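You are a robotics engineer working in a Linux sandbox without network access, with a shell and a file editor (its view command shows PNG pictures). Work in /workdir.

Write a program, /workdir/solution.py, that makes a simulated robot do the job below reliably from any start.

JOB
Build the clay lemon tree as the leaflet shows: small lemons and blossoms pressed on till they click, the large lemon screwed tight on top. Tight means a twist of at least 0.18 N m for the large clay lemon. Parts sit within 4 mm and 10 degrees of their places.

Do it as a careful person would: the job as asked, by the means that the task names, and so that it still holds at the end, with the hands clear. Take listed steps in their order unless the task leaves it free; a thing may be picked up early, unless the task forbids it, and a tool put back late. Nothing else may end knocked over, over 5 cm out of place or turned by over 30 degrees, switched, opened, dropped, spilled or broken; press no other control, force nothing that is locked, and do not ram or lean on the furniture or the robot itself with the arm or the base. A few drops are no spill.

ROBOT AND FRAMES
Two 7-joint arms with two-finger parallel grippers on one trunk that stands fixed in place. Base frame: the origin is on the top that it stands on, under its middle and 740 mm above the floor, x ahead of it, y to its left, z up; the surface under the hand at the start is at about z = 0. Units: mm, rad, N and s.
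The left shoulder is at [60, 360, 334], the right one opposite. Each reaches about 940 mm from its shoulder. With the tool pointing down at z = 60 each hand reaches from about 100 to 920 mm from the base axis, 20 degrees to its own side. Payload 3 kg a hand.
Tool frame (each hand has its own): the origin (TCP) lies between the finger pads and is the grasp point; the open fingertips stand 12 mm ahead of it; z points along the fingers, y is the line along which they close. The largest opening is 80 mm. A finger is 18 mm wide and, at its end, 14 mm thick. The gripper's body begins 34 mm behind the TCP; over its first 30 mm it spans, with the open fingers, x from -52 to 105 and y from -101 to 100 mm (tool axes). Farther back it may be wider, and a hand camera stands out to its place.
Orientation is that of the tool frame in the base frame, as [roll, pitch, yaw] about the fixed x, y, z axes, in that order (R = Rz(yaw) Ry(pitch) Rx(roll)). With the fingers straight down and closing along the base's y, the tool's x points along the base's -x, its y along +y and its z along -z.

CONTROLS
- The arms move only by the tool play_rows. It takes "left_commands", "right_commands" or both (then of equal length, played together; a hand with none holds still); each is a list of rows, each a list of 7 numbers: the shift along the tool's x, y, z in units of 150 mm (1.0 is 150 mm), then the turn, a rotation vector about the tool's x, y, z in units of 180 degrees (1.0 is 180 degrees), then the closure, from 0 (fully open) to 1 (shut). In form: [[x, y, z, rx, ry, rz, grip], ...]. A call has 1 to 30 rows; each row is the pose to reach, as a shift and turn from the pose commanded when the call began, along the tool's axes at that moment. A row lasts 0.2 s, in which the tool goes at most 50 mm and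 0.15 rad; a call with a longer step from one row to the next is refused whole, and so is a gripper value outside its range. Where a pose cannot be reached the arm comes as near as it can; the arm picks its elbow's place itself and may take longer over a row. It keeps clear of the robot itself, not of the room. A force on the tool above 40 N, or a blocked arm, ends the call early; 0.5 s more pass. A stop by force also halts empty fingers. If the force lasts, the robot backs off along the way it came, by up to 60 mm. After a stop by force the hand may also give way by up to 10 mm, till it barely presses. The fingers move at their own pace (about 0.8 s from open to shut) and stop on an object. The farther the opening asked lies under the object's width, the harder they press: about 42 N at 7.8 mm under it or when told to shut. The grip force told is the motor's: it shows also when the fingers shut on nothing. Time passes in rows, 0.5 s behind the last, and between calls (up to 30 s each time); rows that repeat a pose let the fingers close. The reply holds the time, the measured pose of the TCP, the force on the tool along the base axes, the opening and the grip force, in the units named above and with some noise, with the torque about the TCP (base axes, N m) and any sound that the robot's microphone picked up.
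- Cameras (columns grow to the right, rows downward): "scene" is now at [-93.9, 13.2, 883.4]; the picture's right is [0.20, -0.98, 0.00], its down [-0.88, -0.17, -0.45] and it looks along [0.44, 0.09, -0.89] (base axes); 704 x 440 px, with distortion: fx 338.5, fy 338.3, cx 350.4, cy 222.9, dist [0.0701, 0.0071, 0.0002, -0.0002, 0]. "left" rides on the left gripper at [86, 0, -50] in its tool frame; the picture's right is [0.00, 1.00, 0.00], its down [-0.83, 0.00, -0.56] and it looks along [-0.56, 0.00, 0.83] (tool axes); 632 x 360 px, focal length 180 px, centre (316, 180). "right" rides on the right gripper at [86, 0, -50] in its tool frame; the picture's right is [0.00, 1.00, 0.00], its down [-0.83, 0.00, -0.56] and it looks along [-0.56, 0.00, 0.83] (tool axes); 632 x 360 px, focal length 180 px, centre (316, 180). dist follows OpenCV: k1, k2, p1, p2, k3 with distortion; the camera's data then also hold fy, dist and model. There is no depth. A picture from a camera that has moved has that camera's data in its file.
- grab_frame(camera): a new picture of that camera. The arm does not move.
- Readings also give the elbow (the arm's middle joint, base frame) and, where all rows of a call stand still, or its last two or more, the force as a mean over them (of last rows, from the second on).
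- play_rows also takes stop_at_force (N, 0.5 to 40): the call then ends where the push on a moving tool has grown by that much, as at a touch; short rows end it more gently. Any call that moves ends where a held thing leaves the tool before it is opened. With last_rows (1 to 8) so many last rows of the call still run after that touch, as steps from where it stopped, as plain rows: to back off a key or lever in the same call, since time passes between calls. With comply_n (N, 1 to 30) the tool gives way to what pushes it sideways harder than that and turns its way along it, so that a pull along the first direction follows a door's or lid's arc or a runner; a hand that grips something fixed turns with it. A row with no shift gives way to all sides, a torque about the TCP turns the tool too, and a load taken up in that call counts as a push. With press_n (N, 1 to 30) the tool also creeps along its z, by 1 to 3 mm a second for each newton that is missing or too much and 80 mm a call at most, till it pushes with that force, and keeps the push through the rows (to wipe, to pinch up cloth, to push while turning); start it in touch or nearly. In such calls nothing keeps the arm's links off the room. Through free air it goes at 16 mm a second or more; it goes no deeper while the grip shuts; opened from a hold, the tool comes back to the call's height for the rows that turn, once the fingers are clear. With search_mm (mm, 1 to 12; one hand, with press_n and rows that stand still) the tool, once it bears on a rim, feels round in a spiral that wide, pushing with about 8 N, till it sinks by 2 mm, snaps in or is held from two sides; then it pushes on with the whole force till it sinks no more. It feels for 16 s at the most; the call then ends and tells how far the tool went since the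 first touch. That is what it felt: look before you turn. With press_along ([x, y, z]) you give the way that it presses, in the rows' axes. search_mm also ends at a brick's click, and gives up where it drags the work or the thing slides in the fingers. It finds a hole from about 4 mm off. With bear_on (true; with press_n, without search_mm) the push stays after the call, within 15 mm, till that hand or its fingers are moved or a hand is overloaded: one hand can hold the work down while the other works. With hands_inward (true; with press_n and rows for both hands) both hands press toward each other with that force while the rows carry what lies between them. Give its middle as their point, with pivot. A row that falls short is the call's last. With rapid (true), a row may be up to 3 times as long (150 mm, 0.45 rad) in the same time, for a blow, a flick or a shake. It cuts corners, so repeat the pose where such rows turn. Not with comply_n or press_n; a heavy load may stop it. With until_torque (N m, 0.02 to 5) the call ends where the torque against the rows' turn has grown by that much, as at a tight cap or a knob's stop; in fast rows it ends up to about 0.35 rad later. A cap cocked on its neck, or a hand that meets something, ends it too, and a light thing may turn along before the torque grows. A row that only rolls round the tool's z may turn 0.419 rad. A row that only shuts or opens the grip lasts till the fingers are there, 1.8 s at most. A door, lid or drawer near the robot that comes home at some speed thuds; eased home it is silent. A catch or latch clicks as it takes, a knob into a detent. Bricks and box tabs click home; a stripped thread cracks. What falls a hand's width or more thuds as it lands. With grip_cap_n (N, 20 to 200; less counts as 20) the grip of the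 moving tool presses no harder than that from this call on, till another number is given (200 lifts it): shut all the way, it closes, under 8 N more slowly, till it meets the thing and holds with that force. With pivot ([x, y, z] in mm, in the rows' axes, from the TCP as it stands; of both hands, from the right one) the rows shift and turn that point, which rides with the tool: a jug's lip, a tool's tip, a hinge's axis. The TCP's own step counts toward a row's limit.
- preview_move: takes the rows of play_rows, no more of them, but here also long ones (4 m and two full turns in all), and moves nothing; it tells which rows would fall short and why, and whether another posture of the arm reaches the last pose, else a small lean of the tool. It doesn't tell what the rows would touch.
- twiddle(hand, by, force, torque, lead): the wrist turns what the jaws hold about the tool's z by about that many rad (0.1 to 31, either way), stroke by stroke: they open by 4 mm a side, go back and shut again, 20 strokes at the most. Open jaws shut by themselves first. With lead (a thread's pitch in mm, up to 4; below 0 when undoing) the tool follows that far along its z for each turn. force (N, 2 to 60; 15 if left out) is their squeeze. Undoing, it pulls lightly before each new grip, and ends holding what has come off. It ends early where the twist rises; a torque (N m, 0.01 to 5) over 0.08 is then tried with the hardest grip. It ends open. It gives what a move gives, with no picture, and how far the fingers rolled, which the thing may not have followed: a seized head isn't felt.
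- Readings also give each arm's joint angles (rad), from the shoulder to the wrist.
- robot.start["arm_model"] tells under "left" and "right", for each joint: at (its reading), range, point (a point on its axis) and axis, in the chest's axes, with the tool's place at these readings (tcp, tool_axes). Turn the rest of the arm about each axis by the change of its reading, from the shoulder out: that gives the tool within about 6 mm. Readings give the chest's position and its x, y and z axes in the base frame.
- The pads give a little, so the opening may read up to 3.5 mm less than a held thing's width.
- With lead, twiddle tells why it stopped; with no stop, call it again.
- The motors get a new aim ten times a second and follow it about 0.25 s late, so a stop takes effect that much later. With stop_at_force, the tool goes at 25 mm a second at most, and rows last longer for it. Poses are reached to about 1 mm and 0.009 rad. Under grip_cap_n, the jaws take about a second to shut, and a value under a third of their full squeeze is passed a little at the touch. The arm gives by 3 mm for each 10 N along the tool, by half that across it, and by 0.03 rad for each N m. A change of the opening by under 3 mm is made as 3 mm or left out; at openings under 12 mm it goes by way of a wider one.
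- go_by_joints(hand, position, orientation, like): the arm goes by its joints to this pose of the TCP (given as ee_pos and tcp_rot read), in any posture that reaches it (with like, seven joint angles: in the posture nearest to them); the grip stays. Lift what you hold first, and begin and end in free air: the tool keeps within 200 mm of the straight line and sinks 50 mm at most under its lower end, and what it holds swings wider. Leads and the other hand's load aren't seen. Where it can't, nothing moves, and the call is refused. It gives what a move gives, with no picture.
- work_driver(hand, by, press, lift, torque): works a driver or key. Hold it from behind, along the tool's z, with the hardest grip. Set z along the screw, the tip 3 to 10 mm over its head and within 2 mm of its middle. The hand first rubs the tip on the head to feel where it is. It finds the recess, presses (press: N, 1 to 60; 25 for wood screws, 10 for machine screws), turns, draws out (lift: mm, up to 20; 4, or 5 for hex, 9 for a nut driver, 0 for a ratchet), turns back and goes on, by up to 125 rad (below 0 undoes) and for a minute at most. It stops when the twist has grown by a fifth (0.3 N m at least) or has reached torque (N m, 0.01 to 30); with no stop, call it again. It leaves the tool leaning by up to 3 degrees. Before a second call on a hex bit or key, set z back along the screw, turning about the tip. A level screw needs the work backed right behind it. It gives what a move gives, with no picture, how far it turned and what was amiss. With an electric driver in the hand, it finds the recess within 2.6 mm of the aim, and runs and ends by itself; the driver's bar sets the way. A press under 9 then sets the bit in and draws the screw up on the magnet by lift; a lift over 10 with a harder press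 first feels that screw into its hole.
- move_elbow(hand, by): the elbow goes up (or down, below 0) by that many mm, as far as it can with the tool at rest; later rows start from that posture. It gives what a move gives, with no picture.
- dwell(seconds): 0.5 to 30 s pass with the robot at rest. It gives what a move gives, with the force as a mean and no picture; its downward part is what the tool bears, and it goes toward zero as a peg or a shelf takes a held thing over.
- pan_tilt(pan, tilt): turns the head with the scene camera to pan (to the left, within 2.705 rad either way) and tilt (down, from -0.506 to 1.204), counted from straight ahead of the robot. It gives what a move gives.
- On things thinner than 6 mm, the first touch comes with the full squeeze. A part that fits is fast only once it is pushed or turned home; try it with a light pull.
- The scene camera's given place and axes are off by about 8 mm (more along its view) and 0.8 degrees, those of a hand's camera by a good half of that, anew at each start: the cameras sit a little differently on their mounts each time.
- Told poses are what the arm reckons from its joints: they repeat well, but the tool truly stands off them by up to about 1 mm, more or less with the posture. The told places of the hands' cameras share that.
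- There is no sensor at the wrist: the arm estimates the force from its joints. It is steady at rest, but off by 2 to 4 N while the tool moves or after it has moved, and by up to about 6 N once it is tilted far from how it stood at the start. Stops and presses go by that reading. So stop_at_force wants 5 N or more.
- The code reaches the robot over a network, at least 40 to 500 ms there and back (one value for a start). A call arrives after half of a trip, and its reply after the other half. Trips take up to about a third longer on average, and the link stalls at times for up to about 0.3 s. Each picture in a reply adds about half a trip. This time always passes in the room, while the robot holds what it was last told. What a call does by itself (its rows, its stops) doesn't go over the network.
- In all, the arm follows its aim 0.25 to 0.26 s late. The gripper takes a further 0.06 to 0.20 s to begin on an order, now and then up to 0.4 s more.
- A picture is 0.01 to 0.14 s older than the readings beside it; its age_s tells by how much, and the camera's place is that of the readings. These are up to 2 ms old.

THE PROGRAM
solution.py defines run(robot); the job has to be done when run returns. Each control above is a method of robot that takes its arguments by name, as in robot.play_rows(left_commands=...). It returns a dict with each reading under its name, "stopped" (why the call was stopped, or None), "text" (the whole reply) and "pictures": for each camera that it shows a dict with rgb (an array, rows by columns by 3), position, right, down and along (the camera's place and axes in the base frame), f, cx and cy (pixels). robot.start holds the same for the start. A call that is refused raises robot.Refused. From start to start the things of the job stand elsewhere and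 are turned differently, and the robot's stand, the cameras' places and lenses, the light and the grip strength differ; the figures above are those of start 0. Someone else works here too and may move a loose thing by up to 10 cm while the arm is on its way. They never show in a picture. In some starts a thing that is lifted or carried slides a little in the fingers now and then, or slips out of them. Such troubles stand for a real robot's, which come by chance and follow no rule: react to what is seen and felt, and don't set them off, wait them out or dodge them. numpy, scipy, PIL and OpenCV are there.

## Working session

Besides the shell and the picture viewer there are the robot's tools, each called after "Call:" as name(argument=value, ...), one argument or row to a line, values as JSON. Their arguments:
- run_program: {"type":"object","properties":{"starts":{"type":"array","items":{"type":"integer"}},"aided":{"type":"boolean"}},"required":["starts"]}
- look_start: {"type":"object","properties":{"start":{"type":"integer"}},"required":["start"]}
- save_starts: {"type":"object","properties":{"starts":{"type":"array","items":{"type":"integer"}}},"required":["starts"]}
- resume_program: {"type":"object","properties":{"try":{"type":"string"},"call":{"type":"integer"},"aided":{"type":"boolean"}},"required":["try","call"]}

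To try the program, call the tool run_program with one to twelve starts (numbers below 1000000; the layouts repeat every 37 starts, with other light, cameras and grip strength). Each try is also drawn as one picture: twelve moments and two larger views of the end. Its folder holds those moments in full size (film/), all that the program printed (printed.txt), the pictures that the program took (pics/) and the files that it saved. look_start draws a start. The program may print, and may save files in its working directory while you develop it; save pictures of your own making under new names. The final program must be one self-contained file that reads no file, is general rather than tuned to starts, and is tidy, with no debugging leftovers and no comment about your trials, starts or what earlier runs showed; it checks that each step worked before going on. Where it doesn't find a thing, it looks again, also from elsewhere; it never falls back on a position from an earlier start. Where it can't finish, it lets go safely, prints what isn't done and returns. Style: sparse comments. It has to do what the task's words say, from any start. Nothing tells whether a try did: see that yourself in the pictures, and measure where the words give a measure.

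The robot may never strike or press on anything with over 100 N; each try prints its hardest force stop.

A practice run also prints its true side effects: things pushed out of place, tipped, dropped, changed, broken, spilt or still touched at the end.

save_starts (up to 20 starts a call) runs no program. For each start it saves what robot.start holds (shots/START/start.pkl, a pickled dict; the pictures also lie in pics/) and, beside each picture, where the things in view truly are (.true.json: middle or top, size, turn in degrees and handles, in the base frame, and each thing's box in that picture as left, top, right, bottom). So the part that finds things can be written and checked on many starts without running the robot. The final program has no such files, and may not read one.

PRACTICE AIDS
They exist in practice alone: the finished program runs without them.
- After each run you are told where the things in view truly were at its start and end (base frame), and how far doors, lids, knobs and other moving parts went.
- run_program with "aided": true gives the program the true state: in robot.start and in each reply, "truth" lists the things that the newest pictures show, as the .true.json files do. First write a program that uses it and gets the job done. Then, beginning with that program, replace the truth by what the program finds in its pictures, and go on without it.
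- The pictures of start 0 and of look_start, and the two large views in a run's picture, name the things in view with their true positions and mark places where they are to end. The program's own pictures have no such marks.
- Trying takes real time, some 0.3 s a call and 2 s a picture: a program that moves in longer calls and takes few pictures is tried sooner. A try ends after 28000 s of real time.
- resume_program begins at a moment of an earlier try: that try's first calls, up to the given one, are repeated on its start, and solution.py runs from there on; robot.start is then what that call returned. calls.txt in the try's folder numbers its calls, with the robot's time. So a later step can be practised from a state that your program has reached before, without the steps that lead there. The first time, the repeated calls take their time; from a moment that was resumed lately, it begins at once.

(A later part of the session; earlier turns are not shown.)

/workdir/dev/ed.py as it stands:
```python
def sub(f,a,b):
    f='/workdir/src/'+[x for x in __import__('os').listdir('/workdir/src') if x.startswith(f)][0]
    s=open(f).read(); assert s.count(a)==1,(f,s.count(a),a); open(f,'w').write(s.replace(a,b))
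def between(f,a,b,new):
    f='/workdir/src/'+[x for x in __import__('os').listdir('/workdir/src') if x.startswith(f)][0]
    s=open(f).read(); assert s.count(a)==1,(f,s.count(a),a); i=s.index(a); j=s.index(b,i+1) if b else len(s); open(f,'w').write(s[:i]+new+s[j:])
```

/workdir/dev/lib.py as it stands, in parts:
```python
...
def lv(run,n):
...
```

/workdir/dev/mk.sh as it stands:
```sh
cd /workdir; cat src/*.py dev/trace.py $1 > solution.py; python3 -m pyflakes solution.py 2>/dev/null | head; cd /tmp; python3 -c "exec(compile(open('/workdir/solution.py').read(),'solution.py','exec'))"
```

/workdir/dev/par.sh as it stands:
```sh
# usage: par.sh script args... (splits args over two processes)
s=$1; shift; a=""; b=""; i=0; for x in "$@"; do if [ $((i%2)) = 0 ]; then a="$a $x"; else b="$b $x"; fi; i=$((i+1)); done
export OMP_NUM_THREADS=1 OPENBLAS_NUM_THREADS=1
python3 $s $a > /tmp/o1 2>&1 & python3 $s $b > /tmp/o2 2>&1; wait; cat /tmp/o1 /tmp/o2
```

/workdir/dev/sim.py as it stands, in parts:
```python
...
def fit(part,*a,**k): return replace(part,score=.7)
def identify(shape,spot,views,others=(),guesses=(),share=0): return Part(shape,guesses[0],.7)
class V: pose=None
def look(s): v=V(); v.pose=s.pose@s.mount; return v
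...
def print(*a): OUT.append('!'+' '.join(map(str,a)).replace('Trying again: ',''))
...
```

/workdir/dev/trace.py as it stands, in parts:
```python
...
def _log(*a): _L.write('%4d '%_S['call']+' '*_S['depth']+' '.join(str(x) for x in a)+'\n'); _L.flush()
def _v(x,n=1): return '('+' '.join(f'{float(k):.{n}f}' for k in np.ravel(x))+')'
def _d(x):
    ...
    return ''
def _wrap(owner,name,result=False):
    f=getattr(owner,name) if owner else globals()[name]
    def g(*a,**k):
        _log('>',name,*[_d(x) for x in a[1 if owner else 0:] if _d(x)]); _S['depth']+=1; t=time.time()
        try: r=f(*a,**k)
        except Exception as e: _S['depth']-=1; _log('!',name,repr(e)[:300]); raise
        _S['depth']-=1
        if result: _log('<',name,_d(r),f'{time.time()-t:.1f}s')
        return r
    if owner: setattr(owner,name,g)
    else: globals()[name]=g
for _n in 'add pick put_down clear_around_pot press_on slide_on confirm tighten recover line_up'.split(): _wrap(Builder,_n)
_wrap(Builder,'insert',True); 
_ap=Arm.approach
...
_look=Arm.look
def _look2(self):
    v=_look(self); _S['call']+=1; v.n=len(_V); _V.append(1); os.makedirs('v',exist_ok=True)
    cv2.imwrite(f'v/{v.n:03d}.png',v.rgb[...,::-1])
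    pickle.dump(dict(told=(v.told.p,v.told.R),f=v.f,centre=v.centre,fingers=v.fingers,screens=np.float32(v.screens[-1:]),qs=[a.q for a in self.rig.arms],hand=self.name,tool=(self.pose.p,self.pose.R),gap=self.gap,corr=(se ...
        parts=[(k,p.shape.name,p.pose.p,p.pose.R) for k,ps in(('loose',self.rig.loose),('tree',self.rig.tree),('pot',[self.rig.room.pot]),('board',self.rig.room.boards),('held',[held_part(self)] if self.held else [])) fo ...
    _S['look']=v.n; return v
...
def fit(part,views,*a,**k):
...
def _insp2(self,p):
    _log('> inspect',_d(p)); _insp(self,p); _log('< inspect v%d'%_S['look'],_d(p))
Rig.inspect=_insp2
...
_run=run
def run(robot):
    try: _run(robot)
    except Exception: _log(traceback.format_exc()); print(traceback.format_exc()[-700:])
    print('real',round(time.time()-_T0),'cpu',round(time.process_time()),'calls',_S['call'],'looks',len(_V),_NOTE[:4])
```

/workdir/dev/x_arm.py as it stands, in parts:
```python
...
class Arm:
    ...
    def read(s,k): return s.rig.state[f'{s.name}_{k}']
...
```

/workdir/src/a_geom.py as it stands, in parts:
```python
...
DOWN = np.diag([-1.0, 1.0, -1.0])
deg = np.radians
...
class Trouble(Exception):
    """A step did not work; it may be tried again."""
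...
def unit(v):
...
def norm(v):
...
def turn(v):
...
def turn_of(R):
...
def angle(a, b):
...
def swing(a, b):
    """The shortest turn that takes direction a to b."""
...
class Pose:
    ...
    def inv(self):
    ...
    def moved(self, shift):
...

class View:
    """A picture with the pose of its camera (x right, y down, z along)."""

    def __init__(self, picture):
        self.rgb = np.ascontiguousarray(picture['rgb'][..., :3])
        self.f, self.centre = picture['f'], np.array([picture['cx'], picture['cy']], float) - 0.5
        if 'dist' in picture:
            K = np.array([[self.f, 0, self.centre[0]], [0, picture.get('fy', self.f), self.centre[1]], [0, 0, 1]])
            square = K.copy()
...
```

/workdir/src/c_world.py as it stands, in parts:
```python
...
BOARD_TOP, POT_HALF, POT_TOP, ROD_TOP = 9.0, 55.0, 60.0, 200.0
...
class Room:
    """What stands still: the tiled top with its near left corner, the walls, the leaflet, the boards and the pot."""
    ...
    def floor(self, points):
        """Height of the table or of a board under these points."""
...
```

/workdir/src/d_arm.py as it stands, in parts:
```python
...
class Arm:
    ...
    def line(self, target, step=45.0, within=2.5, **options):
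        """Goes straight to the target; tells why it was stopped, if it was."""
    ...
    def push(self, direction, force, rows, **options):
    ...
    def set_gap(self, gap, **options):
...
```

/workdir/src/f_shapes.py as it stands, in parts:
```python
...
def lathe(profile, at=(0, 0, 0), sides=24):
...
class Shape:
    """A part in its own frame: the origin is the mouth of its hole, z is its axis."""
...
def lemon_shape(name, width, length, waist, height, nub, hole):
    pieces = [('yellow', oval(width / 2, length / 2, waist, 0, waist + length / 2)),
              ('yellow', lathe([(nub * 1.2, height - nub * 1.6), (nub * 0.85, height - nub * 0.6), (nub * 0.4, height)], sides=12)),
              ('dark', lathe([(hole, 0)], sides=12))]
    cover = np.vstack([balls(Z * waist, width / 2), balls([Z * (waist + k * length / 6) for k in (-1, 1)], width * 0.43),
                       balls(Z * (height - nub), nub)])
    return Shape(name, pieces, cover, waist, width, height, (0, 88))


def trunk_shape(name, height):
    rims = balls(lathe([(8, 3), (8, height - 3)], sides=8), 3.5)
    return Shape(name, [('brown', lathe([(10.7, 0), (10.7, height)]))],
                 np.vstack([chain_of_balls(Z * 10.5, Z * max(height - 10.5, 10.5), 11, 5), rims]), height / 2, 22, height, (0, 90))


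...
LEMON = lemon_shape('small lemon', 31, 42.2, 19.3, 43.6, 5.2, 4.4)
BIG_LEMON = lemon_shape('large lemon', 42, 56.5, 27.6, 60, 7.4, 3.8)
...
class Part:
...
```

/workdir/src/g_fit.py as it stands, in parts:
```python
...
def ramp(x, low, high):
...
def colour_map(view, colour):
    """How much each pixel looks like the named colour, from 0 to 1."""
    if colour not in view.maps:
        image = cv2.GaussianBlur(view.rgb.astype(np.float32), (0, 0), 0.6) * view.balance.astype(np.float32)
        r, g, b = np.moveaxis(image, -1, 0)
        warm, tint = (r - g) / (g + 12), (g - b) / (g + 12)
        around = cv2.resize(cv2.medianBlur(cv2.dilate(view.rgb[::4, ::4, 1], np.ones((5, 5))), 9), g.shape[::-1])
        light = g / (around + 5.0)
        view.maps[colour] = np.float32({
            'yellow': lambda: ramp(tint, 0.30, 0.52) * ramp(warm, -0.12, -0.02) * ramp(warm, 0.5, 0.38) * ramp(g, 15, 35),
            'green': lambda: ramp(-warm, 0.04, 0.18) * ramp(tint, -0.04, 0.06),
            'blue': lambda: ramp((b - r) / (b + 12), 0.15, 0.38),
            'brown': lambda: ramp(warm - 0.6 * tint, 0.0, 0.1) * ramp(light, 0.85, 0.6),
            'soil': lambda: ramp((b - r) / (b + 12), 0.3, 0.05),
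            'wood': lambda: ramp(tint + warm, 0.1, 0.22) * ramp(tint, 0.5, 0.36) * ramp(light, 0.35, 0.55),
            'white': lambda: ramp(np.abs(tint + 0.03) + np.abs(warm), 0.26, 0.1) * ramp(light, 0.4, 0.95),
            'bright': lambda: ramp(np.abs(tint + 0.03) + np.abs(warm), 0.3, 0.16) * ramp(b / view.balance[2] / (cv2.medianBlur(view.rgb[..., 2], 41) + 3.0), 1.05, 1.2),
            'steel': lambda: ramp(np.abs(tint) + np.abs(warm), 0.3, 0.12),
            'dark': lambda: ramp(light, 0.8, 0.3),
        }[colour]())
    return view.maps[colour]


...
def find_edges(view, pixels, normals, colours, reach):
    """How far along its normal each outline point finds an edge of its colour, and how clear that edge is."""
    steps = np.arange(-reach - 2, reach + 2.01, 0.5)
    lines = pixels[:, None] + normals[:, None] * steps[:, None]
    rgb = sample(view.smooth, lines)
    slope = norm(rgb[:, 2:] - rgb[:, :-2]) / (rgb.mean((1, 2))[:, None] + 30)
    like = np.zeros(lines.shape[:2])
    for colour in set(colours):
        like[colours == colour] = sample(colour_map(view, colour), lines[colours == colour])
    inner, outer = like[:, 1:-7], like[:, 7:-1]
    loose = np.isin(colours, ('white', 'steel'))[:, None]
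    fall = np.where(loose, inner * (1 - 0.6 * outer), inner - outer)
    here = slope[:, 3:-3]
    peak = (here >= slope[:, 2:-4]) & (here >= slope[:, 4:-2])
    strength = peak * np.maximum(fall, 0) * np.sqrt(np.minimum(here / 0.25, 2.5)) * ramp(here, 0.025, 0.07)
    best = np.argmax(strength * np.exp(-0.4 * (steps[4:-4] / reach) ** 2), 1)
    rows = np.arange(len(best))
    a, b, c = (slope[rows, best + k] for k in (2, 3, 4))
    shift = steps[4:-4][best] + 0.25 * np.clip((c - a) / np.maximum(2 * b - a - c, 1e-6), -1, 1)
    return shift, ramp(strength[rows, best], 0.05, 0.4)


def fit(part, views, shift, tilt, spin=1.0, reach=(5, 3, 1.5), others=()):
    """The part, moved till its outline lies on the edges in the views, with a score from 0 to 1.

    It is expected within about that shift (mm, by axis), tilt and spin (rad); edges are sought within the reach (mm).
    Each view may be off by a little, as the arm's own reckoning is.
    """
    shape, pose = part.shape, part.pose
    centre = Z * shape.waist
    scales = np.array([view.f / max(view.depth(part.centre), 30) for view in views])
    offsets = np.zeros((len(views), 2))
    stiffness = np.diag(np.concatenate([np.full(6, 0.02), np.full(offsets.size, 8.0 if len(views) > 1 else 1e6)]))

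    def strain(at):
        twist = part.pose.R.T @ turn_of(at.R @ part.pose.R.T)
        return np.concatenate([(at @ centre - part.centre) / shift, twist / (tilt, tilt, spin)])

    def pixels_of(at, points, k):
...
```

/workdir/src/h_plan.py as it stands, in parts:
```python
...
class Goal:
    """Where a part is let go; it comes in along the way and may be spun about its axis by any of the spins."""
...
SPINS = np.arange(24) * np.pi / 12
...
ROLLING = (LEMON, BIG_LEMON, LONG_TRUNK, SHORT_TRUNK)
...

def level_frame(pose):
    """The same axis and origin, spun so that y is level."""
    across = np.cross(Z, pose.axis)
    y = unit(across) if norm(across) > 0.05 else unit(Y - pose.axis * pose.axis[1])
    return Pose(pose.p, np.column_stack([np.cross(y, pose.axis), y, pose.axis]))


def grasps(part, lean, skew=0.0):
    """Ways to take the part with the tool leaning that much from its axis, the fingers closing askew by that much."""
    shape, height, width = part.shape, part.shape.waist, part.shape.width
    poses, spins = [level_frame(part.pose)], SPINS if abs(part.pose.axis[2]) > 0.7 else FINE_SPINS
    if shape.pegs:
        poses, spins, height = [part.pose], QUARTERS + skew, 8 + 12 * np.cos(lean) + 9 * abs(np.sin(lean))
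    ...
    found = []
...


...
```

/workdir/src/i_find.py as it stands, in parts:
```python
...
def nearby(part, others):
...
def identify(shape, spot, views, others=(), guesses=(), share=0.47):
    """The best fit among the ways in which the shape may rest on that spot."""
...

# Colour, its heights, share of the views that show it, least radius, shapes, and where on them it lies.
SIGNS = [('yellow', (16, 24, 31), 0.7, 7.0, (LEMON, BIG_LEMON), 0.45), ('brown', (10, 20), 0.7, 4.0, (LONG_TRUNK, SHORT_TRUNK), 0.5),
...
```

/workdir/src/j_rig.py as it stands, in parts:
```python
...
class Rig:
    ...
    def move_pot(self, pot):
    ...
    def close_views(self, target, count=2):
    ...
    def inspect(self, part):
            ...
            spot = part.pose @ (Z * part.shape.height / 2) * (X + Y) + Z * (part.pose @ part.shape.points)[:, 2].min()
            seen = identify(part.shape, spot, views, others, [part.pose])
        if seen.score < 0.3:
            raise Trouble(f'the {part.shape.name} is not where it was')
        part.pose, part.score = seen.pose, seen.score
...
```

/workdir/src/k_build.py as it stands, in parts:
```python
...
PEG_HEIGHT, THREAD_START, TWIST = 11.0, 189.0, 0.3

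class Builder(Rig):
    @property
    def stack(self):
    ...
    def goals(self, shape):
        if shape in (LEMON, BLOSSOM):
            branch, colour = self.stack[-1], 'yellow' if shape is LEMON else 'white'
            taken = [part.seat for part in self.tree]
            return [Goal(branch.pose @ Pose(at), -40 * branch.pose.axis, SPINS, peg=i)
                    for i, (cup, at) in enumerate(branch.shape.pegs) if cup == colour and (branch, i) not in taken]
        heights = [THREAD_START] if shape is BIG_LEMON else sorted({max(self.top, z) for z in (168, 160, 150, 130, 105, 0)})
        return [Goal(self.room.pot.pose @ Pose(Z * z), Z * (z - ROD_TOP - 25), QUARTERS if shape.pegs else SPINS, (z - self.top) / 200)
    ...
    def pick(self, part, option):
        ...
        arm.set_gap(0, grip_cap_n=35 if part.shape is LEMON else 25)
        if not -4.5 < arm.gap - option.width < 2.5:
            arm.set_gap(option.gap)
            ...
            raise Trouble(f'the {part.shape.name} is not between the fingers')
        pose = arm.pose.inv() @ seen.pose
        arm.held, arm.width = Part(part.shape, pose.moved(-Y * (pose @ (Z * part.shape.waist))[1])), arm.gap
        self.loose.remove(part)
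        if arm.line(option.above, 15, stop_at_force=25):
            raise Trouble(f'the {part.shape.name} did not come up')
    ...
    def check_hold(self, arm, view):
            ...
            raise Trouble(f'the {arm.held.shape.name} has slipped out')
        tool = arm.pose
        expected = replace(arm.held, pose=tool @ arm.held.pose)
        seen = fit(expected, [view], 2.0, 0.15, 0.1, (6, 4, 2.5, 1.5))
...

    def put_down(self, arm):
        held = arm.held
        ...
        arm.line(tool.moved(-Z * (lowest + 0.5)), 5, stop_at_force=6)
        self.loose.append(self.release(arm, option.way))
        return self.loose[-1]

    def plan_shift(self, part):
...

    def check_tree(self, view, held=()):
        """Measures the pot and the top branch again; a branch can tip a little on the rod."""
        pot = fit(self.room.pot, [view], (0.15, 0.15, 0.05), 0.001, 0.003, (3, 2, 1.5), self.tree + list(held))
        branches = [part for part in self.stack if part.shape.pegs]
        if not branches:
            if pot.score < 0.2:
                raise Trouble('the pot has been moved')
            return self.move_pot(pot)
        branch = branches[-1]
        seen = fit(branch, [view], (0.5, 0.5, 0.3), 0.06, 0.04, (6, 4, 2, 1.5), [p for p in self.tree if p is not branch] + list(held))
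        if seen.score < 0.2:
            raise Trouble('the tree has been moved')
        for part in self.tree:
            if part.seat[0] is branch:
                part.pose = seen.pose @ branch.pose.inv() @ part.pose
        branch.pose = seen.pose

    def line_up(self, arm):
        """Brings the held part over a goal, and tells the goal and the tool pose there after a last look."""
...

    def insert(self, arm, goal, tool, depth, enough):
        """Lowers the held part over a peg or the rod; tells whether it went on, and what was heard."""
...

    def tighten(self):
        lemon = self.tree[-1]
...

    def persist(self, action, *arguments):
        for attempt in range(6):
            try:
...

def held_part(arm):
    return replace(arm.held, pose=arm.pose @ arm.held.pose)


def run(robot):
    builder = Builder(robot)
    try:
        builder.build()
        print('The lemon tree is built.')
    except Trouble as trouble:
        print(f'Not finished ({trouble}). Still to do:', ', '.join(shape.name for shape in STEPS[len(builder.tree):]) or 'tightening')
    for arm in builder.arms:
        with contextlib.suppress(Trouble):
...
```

View /tmp/m.png

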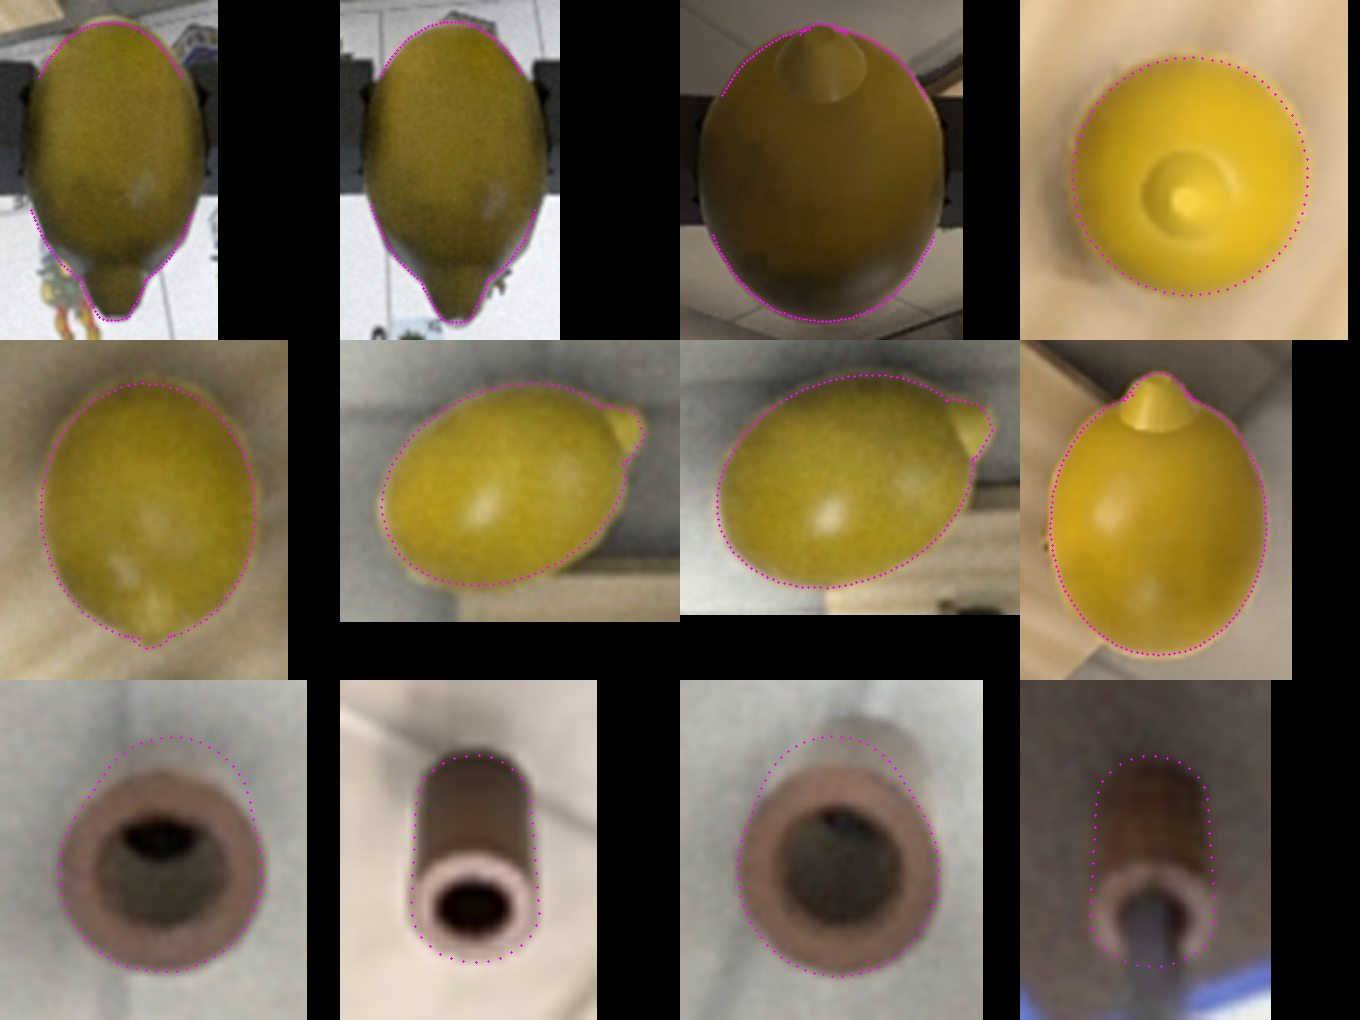

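```bash
cd /workdir && python3 - <<'EOF'
exec(open('/workdir/dev/ed.py').read())
sub('f',"    return Shape(name, [('brown', lathe([(10.7, 0), (10.7, height)]))],\n                 np.vstack(","    pieces = [('brown', lathe([(10.7, 0), (10.7, height)]))] + [('dark', lathe([(6.2, z)], sides=16)) for z in (0, height)]\n    return Shape(name, pieces, np.vstack(")
sub('f',"height, (0, 88))","height, (0, 85))")
sub('g',"'dark': lambda: ramp(light, 0.8, 0.3),","'dark': lambda: ramp(-np.log(light + 0.02), 0, 2.5),")
sub('g',"loose = np.isin(colours, ('white', 'steel'))[:, None]","loose = np.isin(colours, ('white', 'steel', 'dark'))[:, None]")
sub('g',"        twist = part.pose.R.T @ turn_of(at.R @ part.pose.R.T)\n        return np.concatenate([(at @ centre - part.centre) / shift, twist / (tilt, tilt, spin)])",
 "        twist = level.T @ turn_of(at.R @ part.pose.R.T)\n        return np.concatenate([(at @ centre - part.centre) / shift, twist[:2] / tilt, twist[2:] / spin])")
sub('g',"    centre = Z * shape.waist\n","    centre, level = Z * shape.waist, level_frame(pose).R\n")
sub('g',"tilt and spin (rad); edges","tilt (rad, or sideways and up) and spin; edges")
s=open('/workdir/src/h_plan.py').read(); i=s.index('def level_frame'); j=s.index('def grasps'); lf=s[i:j]
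sub('h',lf,'')
sub('a',"class View:",lf+"class View:")
sub('i',"# Colour, its heights",'''def settle(part, views, room, others):
    """The part resting flat on the table or a board, if it looks much the same that way."""
    shape, axis = part.shape, part.pose.axis
    tilt = deg(min(shape.tilts, key=lambda t: abs(deg(t) - part.tilt)))
    R = swing(axis, unit(axis * (X + Y)) * np.sin(tilt) + Z * np.cos(tilt)) @ part.pose.R
    lowest = (shape.points @ R[2]).min()
    pose = Pose((part.centre - R[:, 2] * shape.waist) * (X + Y) + Z * (room.floor(part.centre) - lowest), R)
    flat = fit(Part(shape, pose), views, (3, 3, 0.15), (0.2 if 0 < tilt < 3 else 0.002, 0.002), 0.2, (3, 2, 1.5), others)
    return flat if flat.score > part.score - 0.06 and angle(flat.pose.axis, axis) < 0.25 else part


# Colour, its heights''')
sub('j',"            seen = identify(part.shape, spot, views, others, [part.pose])\n","            seen = identify(part.shape, spot, views, others, [part.pose])\n        seen = settle(seen, views, self.room, nearby(seen, others))\n")
EOF
cat > dev/t3.py <<'EOF'
exec(open('/workdir/dev/lib.py').read())
def d(p): return f'{(p.pose@(Z*p.shape.height/2)).round(1)} t{np.degrees(p.tilt):.1f} h{np.degrees(np.arctan2(*p.pose.axis[1::-1])):.0f} s{p.score:.2f}'
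for run,ns,c in (('024',(12,13),(242,459,18)),('022',(38,39),(240,380,27)),('024',(21,22),(207,188,30)),('024',(25,26),(194,-51,15)),('024',(45,46),(270,-178,31)),('024',(51,52),(270,-236,31)),('024',(40,41),(368,303,19))):
    vs=[lv(f'runs/{run}_start0',n) for n in ns]; v=vs[0]; p=min(v.parts['loose'],key=lambda p:norm(p.centre-c)); room=Room(); room.boards=v.parts['board']
    spot=p.pose@(Z*p.shape.height/2)*(X+Y)+Z*(p.pose@p.shape.points)[:,2].min()
    s=identify(p.shape,spot,vs,(),[p.pose]) if not p.shape.pegs else fit(p,vs,3,.1,.1); print(p.shape.name,c,d(s),'->',d(settle(s,vs,room,())))
    if p.shape in (LEMON,BIG_LEMON) and s.tilt>1: print('    flipped',d(fit(Part(p.shape,s.pose@Pose(Z*2*p.shape.waist,DOWN)),vs,4,.2,.5,(3,2,1.5))))
EOF
python3 dev/t3.py;  sh dev/par.sh dev/t_find.py 15 32 1 27 | grep -v "scene pot"
```

```text
long trunk piece (242, 459, 18) [244.2 459.   19. ] t6.9 h172 s0.71 -> [242.6 459.5  18. ] t0.0 h-115 s0.67
long trunk piece (240, 380, 27) [240.6 380.   28.1] t1.2 h162 s0.66 -> [240.4 380.1  27. ] t0.0 h-52 s0.65
large lemon (207, 188, 30) [208.7 186.6  31.4] t85.6 h-50 s0.67 -> [208.9 186.8  30.3] t85.0 h-50 s0.64
    flipped [205.5 190.4  30.9] t94.6 h131 s0.59
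small lemon (194, -51, 15) [194.2 -50.8  15.6] t98.0 h27 s0.67 -> [194.2 -50.8  15.6] t98.0 h27 s0.67
    flipped [189.8 -52.9  16.4] t81.8 h-155 s0.56
small lemon (270, -178, 31) [ 269.7 -177.8   31.8] t2.2 h36 s0.84 -> [ 269.5 -177.9   30.8] t0.0 h51 s0.82
small lemon (270, -236, 31) [ 270.2 -236.1   31.3] t3.1 h25 s0.75 -> [ 270.  -236.2   30.8] t0.0 h17 s0.74
large branch (368, 303, 19) [368.2 303.   18.8] t0.2 h-117 s0.73 -> [368.2 302.9  18.3] t0.1 h-104 s0.73
   18 found 18 cands 9.1 s; best rejected []
    small lemon [ 200. -311.   24.] err [ 3.   3.8 -0.6] tilt 89 84 0.78
   18 found 18 cands 9.2 s; best rejected []
   18 found 18 cands 9.5 s; best rejected []
   18 found 18 cands 9.3 s; best rejected []
    small branch [ 482. -269.   17.] err [ 1.3 -1.4 -1.3] tilt 8 8 0.65
    small lemon [ 340. -234.   23.] err [ 0.2 -1.1 -2.1] tilt 87 84 0.78
    small lemon [437. -93.  23.] err [ 1.  -1.1 -1.8] tilt 84 84 0.73
    blossom [ 318. -129.   20.] err [ 1.   0.2 -0.1] tilt 9 0 0.43
```

```bash
cd /workdir && python3 - <<'EOF'
exec(open('/workdir/dev/ed.py').read())
between('k',"            branch, colour = self.stack[-1]","        heights = [THREAD",'''            branch, colour = self.stack[-1], 'yellow' if shape is LEMON else 'white'
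            taken = [part.seat for part in self.tree]
            return [Goal(peg_pose(branch, i), -45 * Z, SPINS, peg=i)
                    for i, (cup, _) in enumerate(branch.shape.pegs) if cup == colour and (branch, i) not in taken]
''')
sub('k',"class Builder(Rig):",'''def held_part(arm):
    return replace(arm.held, pose=arm.pose @ arm.held.pose)


def peg_pose(branch, index):
    """The seat of a level branch under the peg's tip, leaning outward as the branch does when it is pressed."""
    seat = branch.shape.pegs[index][1]
    tip = branch.pose @ (seat + Z * PEG_HEIGHT)
    return Pose((*tip[:2], branch.pose.p[2] + seat[2]), turn(np.cross(Z, unit(tip - branch.pose.p)) * deg(3)))


class Builder(Rig):''')
sub('k','''def held_part(arm):
    return replace(arm.held, pose=arm.pose @ arm.held.pose)


def run(''','def run(')
sub('k',"if not -4.5 < arm.gap - option.width < 2.5:","if not min(option.width, part.shape.width) - 4.5 < arm.gap < option.width + 2.5:")
between('k',"        pose = arm.pose.inv() @ seen.pose\n","        self.loose.remove",'''        pose = arm.pose.inv() @ seen.pose
        across = (pose @ part.shape.points)[:, 1] if part.shape in ROLLING else (pose @ (Z * part.shape.waist))[1]
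        arm.held, arm.width = Part(part.shape, pose.moved(-Y * (across.min() + across.max()) / 2)), arm.gap
''')
between('k',"        tool = arm.pose\n        expected","    def put_down",'''        expected = held_part(arm)
        kept = fit(expected, [view], 0.2, 0.01, 0.01, (2, 1.5))
        slid = fit(expected, [view], 2.0, 0.15, 0.1, (6, 4, 2.5, 1.5))
        if slid.score > max(0.35, kept.score + 0.2):
            arm.held.pose = arm.pose.inv() @ slid.pose

    def release(self, arm, above):
        arm.set_gap(arm.width + 9)
        arm.held = None
        arm.line(arm.pose.moved(Z * (above.p - arm.pose.p)), 16)

''')
sub('k','''        self.loose.append(self.release(arm, option.way))
        return self.loose[-1]
''','''        self.loose.append(held_part(arm))
        self.release(arm, option.above)
''')
between('k',"    def check_tree(","    def line_up",'''    def check_tree(self, view, held=()):
        """Measures the pot and the top branch again; a branch can tip a little on the rod."""
        pot = fit(self.room.pot, [view], (0.15, 0.15, 0.05), 0.001, 0.003, (3, 2, 1.5), self.tree + list(held))
        if pot.score > 0.25:
            self.move_pot(pot)
        branch = next((part for part in self.tree[::-1] if part.shape.pegs), None)
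        seen = branch and fit(branch, [view], (0.5, 0.5, 0.3), 0.06, 0.04, (6, 4, 2, 1.5), [p for p in self.tree if p is not branch] + list(held))
        if (seen or pot).score < 0.2:
            raise Trouble('the tree has been moved')
        if branch:
            for part in self.tree:
                if part.seat[0] is branch:
                    part.pose = seen.pose @ branch.pose.inv() @ part.pose
            branch.pose = seen.pose

''')
between('k',"    def insert(","    def tighten",'''    def lower(self, arm, tool, depth):
        """Lowers the held part from over a tip, that high above the tool pose, till it is there or bears on something."""
        arm.heard = ''
        if arm.line(tool.moved(Z * (depth + 5)), 12, 1.0, stop_at_force=10):
            raise Trouble(f'the {arm.held.shape.name} met something over the tree')
        arm.line(tool, 4, stop_at_force=6)

    def press_on(self, arm):
        shape, branch = arm.held.shape, self.stack[-1]
        for _ in range(4):
            goal, tool = self.line_up(arm)
            seat, above = branch.shape.pegs[goal.peg][1], tool.moved(-goal.way)
            self.lower(arm, tool, (branch.pose @ seat - goal.pose.p)[2] + PEG_HEIGHT)
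            arm.push(-Z, 9, 5)
            if arm.pose.p[2] > tool.p[2] + 2:
                arm.push(-Z, 9, 2, search_mm=4)
            for force in (13, 18, 23, 27, 30):
                if 'snap' not in arm.heard and arm.pose.p[2] < tool.p[2] + 2:
                    arm.push(-Z, force, 8)
            if 'snap' not in arm.heard:
                deepest = arm.pose
                arm.line(deepest.moved(Z * 20), 15)
                if 'snap' in arm.heard:
                    arm.line(deepest, 4, stop_at_force=6)
            if 'snap' in arm.heard:
                spin = held_part(arm).pose.R
                self.tree.append(Part(shape, Pose(branch.pose @ seat, swing(spin[:, 2], branch.pose.axis) @ spin), seat=(branch, goal.peg)))
                return self.release(arm, above)
            arm.line(above, 16)
        raise Trouble(f'the {shape.name} did not click')

    def slide_on(self, arm):
        shape = arm.held.shape
        for _ in range(4):
            goal, tool = self.line_up(arm)
            self.lower(arm, tool, ROD_TOP - goal.pose.p[2])
            if arm.pose.p[2] > tool.p[2] + 4:
                arm.push(-Z, 9, 2, search_mm=4)
            if arm.pose.p[2] < tool.p[2] + 4:
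                spin, height = held_part(arm).pose.R, THREAD_START if shape is BIG_LEMON else self.top
                self.tree.append(Part(shape, Pose(self.room.pot.pose.p + Z * height, swing(spin[:, 2], Z) @ spin)))
                return self.release(arm, tool.moved(-goal.way))
            arm.line(tool.moved(-goal.way), 16)
        raise Trouble(f'the {shape.name} did not go on the rod')

    def confirm(self, arm):
        """Sees that the newest part of the tree is in its place."""
        part = self.tree[-1]
        views = [arm.look()]
        for attempt in range(2):
            self.check_tree(views[-1])
            seen = fit(part, views, 1.5, 0.08, 0.1, (4, 2.5, 1.5), self.tree[:-1])
            if seen.score > 0.25 and norm(seen.centre - part.centre) < 3.5:
                return
            views += self.close_views(part.centre) if not attempt else []
        print('UNCONFIRMED', part.shape.name)

''')
sub('k',"    def persist(self, action, *arguments):\n        for attempt in range(6):","    def persist(self, action, *arguments):\n        for attempt in range(3):")
s=open('/workdir/dev/trace.py').read()
s=s.replace("_wrap(Builder,'insert',True); ","").replace("_wrap(Builder,'insert',True)","")
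s=s.replace("""    v=_look(self); _S['call']+=1;""","""    v=_look(self); _S['call']+=1; tr=_S.get('truth') or []
    if self.held and tr: _log('truth held',_err(held_part(self),self.pose.R))
   """)
s=s.replace("corner=self.rig.room.corner),open(f'v/","corner=self.rig.room.corner,truth=tr),open(f'v/")
s=s.replace("_log('< inspect v%d'%_S['look'],_d(p))","_log('< inspect v%d'%_S['look'],_d(p),_err(p))")
s=s.replace("def _wrap(","""def _err(p,R=np.eye(3)):
    c=p.pose@(Z*(10 if p.shape.pegs else p.shape.height/2)); tr=_S.get('truth') or []
    tr=tr['things'] if isinstance(tr,dict) else tr
    m=[t for t in tr if 'centre' in t and norm(c-t['centre'])<20 and t['name'].split()[-1] in p.shape.name]
    if not m: return ''
    t=min(m,key=lambda t:norm(c-t['centre'])); e=R.T@(t['centre']-c); tl=np.degrees(p.tilt); tt=t.get('tilt',0)
    if 'trunk' in p.shape.name: tl,tt=min(tl,180-tl),min(tt,180-tt)
    return f"err{_v(e)} dtilt {tt-tl:.0f}"+(' BAD' if norm(e)>2.5 or abs(tt-tl)>7 else '')
def _wrap(""")
s=s.replace("def run(robot):\n    try: _run(robot)","""class _R:
    def __init__(s,r): s.r=r
    def __getattr__(s,n): return getattr(s.r,n)
    def grab_frame(s,**k): r=s.r.grab_frame(**k); _S['truth']=r.get('truth'); return r
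def run(robot):
    robot=_R(robot)
    try: _run(robot)""")
open('/workdir/dev/trace.py','w').write(s)
EOF
sed -i 's/^def identify(shape/def settle(p,*a): return p\ndef identify(shape/' dev/sim.py
OMP_NUM_THREADS=1 timeout 500 python3 dev/sim.py 0 && sh dev/mk.sh
```

```text
Traceback (most recent call last):
  File "/workdir/dev/sim.py", line 66, in <module>
    try: b.build(); ok='ok'
         ~~~~~~~^^
  File "/workdir/src/k_build.py", line 322, in build
    self.persist(self.clear_around_pot)
    ~~~~~~~~~~~~^^^^^^^^^^^^^^^^^^^^^^^
  File "/workdir/src/k_build.py", line 306, in persist
    return action(*arguments)
  File "/workdir/src/k_build.py", line 171, in clear_around_pot
    self.shift_one([part])
    ~~~~~~~~~~~~~~^^^^^^^^
  File "/workdir/src/k_build.py", line 139, in shift_one
    self.put_down(self.pick(part, option))
    ~~~~~~~~~~~~~^^^^^^^^^^^^^^^^^^^^^^^^^
  File "/workdir/dev/sim.py", line 43, in pd
    p=_pd(s,a); OUT[-1]='['+OUT[-1]+f'>{np.degrees(p.tilt):.0f}]'
                                                   ^^^^^^
AttributeError: 'NoneType' object has no attribute 'tilt'
```

```bash
cd /workdir && sed -i 's/p=_pd(s,a); OUT/_pd(s,a); p=s.loose[-1]; OUT/' dev/sim.py && OMP_NUM_THREADS=1 timeout 500 python3 dev/sim.py 0 && sh dev/mk.sh
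```

```text
0 ok 85s 416c [ll88R90c6>90] [b162L-135c22>100] sl104R-75c9 [sl95L125c12>90] sl90R-75c10
```

Call:
run_program(
  starts=[0],
  aided=true,
)

```text
start 0: the program ran to its end; ended at 848 s after 507 calls; force stops 0; side effects: none; picture: runs/025_start0/film.png
truly, at the start (base frame, mm): majolica pot middle [284.0, 52.0, 100.0], turned -4.0 degrees; long trunk piece middle [240.0, 380.0, 27.0], turned -177.0 degrees; long trunk piece middle [242.0, 459.0, 18.0], turned 31.0 degrees; short trunk piece middle [216.0, 274.0, 18.0], turned -90.0 degrees; large leafy branch middle [368.0, 303.0, 19.0], turned -90.0 degrees; small leafy branch middle [476.0, -289.0, 19.0], turned 84.0 degrees; small clay lemon middle [354.0, -109.0, 25.0], turned -120.0 degrees; small clay lemon middle [363.0, -268.0, 25.0], turned -103.0 degrees; small clay lemon middle [270.0, -236.0, 31.0], turned -90.0 degrees; small clay lemon middle [265.0, -311.0, 25.0], turned -11.0 degrees; white clay blossom middle [437.0, -50.0, 10.0], turned -34.0 degrees; white clay blossom middle [220.0, -129.0, 20.0], turned 83.0 degrees; white clay blossom middle [212.0, -236.0, 20.0], turned -90.0 degrees; white clay blossom middle [212.0, -294.0, 20.0], turned -90.0 degrees; small clay lemon middle [194.0, -51.0, 15.0], turned 115.0 degrees; small clay lemon middle [343.0, -212.0, 25.0], turned -145.0 degrees
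truly, at the end (base frame, mm): majolica pot middle [284.0, 52.0, 100.0], turned -4.0 degrees; long trunk piece middle [240.0, 380.0, 27.0], turned -177.0 degrees; long trunk piece middle [284.0, 52.0, 78.0], turned -75.0 degrees; short trunk piece middle [216.0, 274.0, 18.0], turned -90.0 degrees; large leafy branch middle [284.0, 52.0, 106.0], turned -93.0 degrees; small leafy branch middle [476.0, -289.0, 19.0], turned 84.0 degrees; small clay lemon middle [238.0, 104.0, 127.0], turned 61.0 degrees; small clay lemon middle [363.0, -268.0, 25.0], turned -103.0 degrees; small clay lemon middle [331.0, 0.0, 127.0], turned -120.0 degrees; small clay lemon middle [265.0, -311.0, 25.0], turned -11.0 degrees; white clay blossom middle [437.0, -50.0, 10.0], turned -34.0 degrees; white clay blossom middle [210.0, 56.0, 116.0], turned 174.0 degrees; white clay blossom middle [358.0, 47.0, 116.0], turned -44.0 degrees; white clay blossom middle [280.0, -22.0, 116.0], turned -60.0 degrees; small clay lemon middle [415.0, -150.0, 24.0], turned -129.0 degrees; small clay lemon middle [343.0, -212.0, 25.0], turned -145.0 degrees
Trying again: no grasp brings the blossom to the tree
Trying again: no grasp brings the blossom to the tree
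Trying again: no grasp brings the blossom to the tree
Not finished (too many tries failed). Still to do: blossom, long trunk piece, small branch, small lemon, small lemon, small lemon, small lemon, short trunk piece, large lemon
real 834 cpu 96 calls 504 looks 97 []
```

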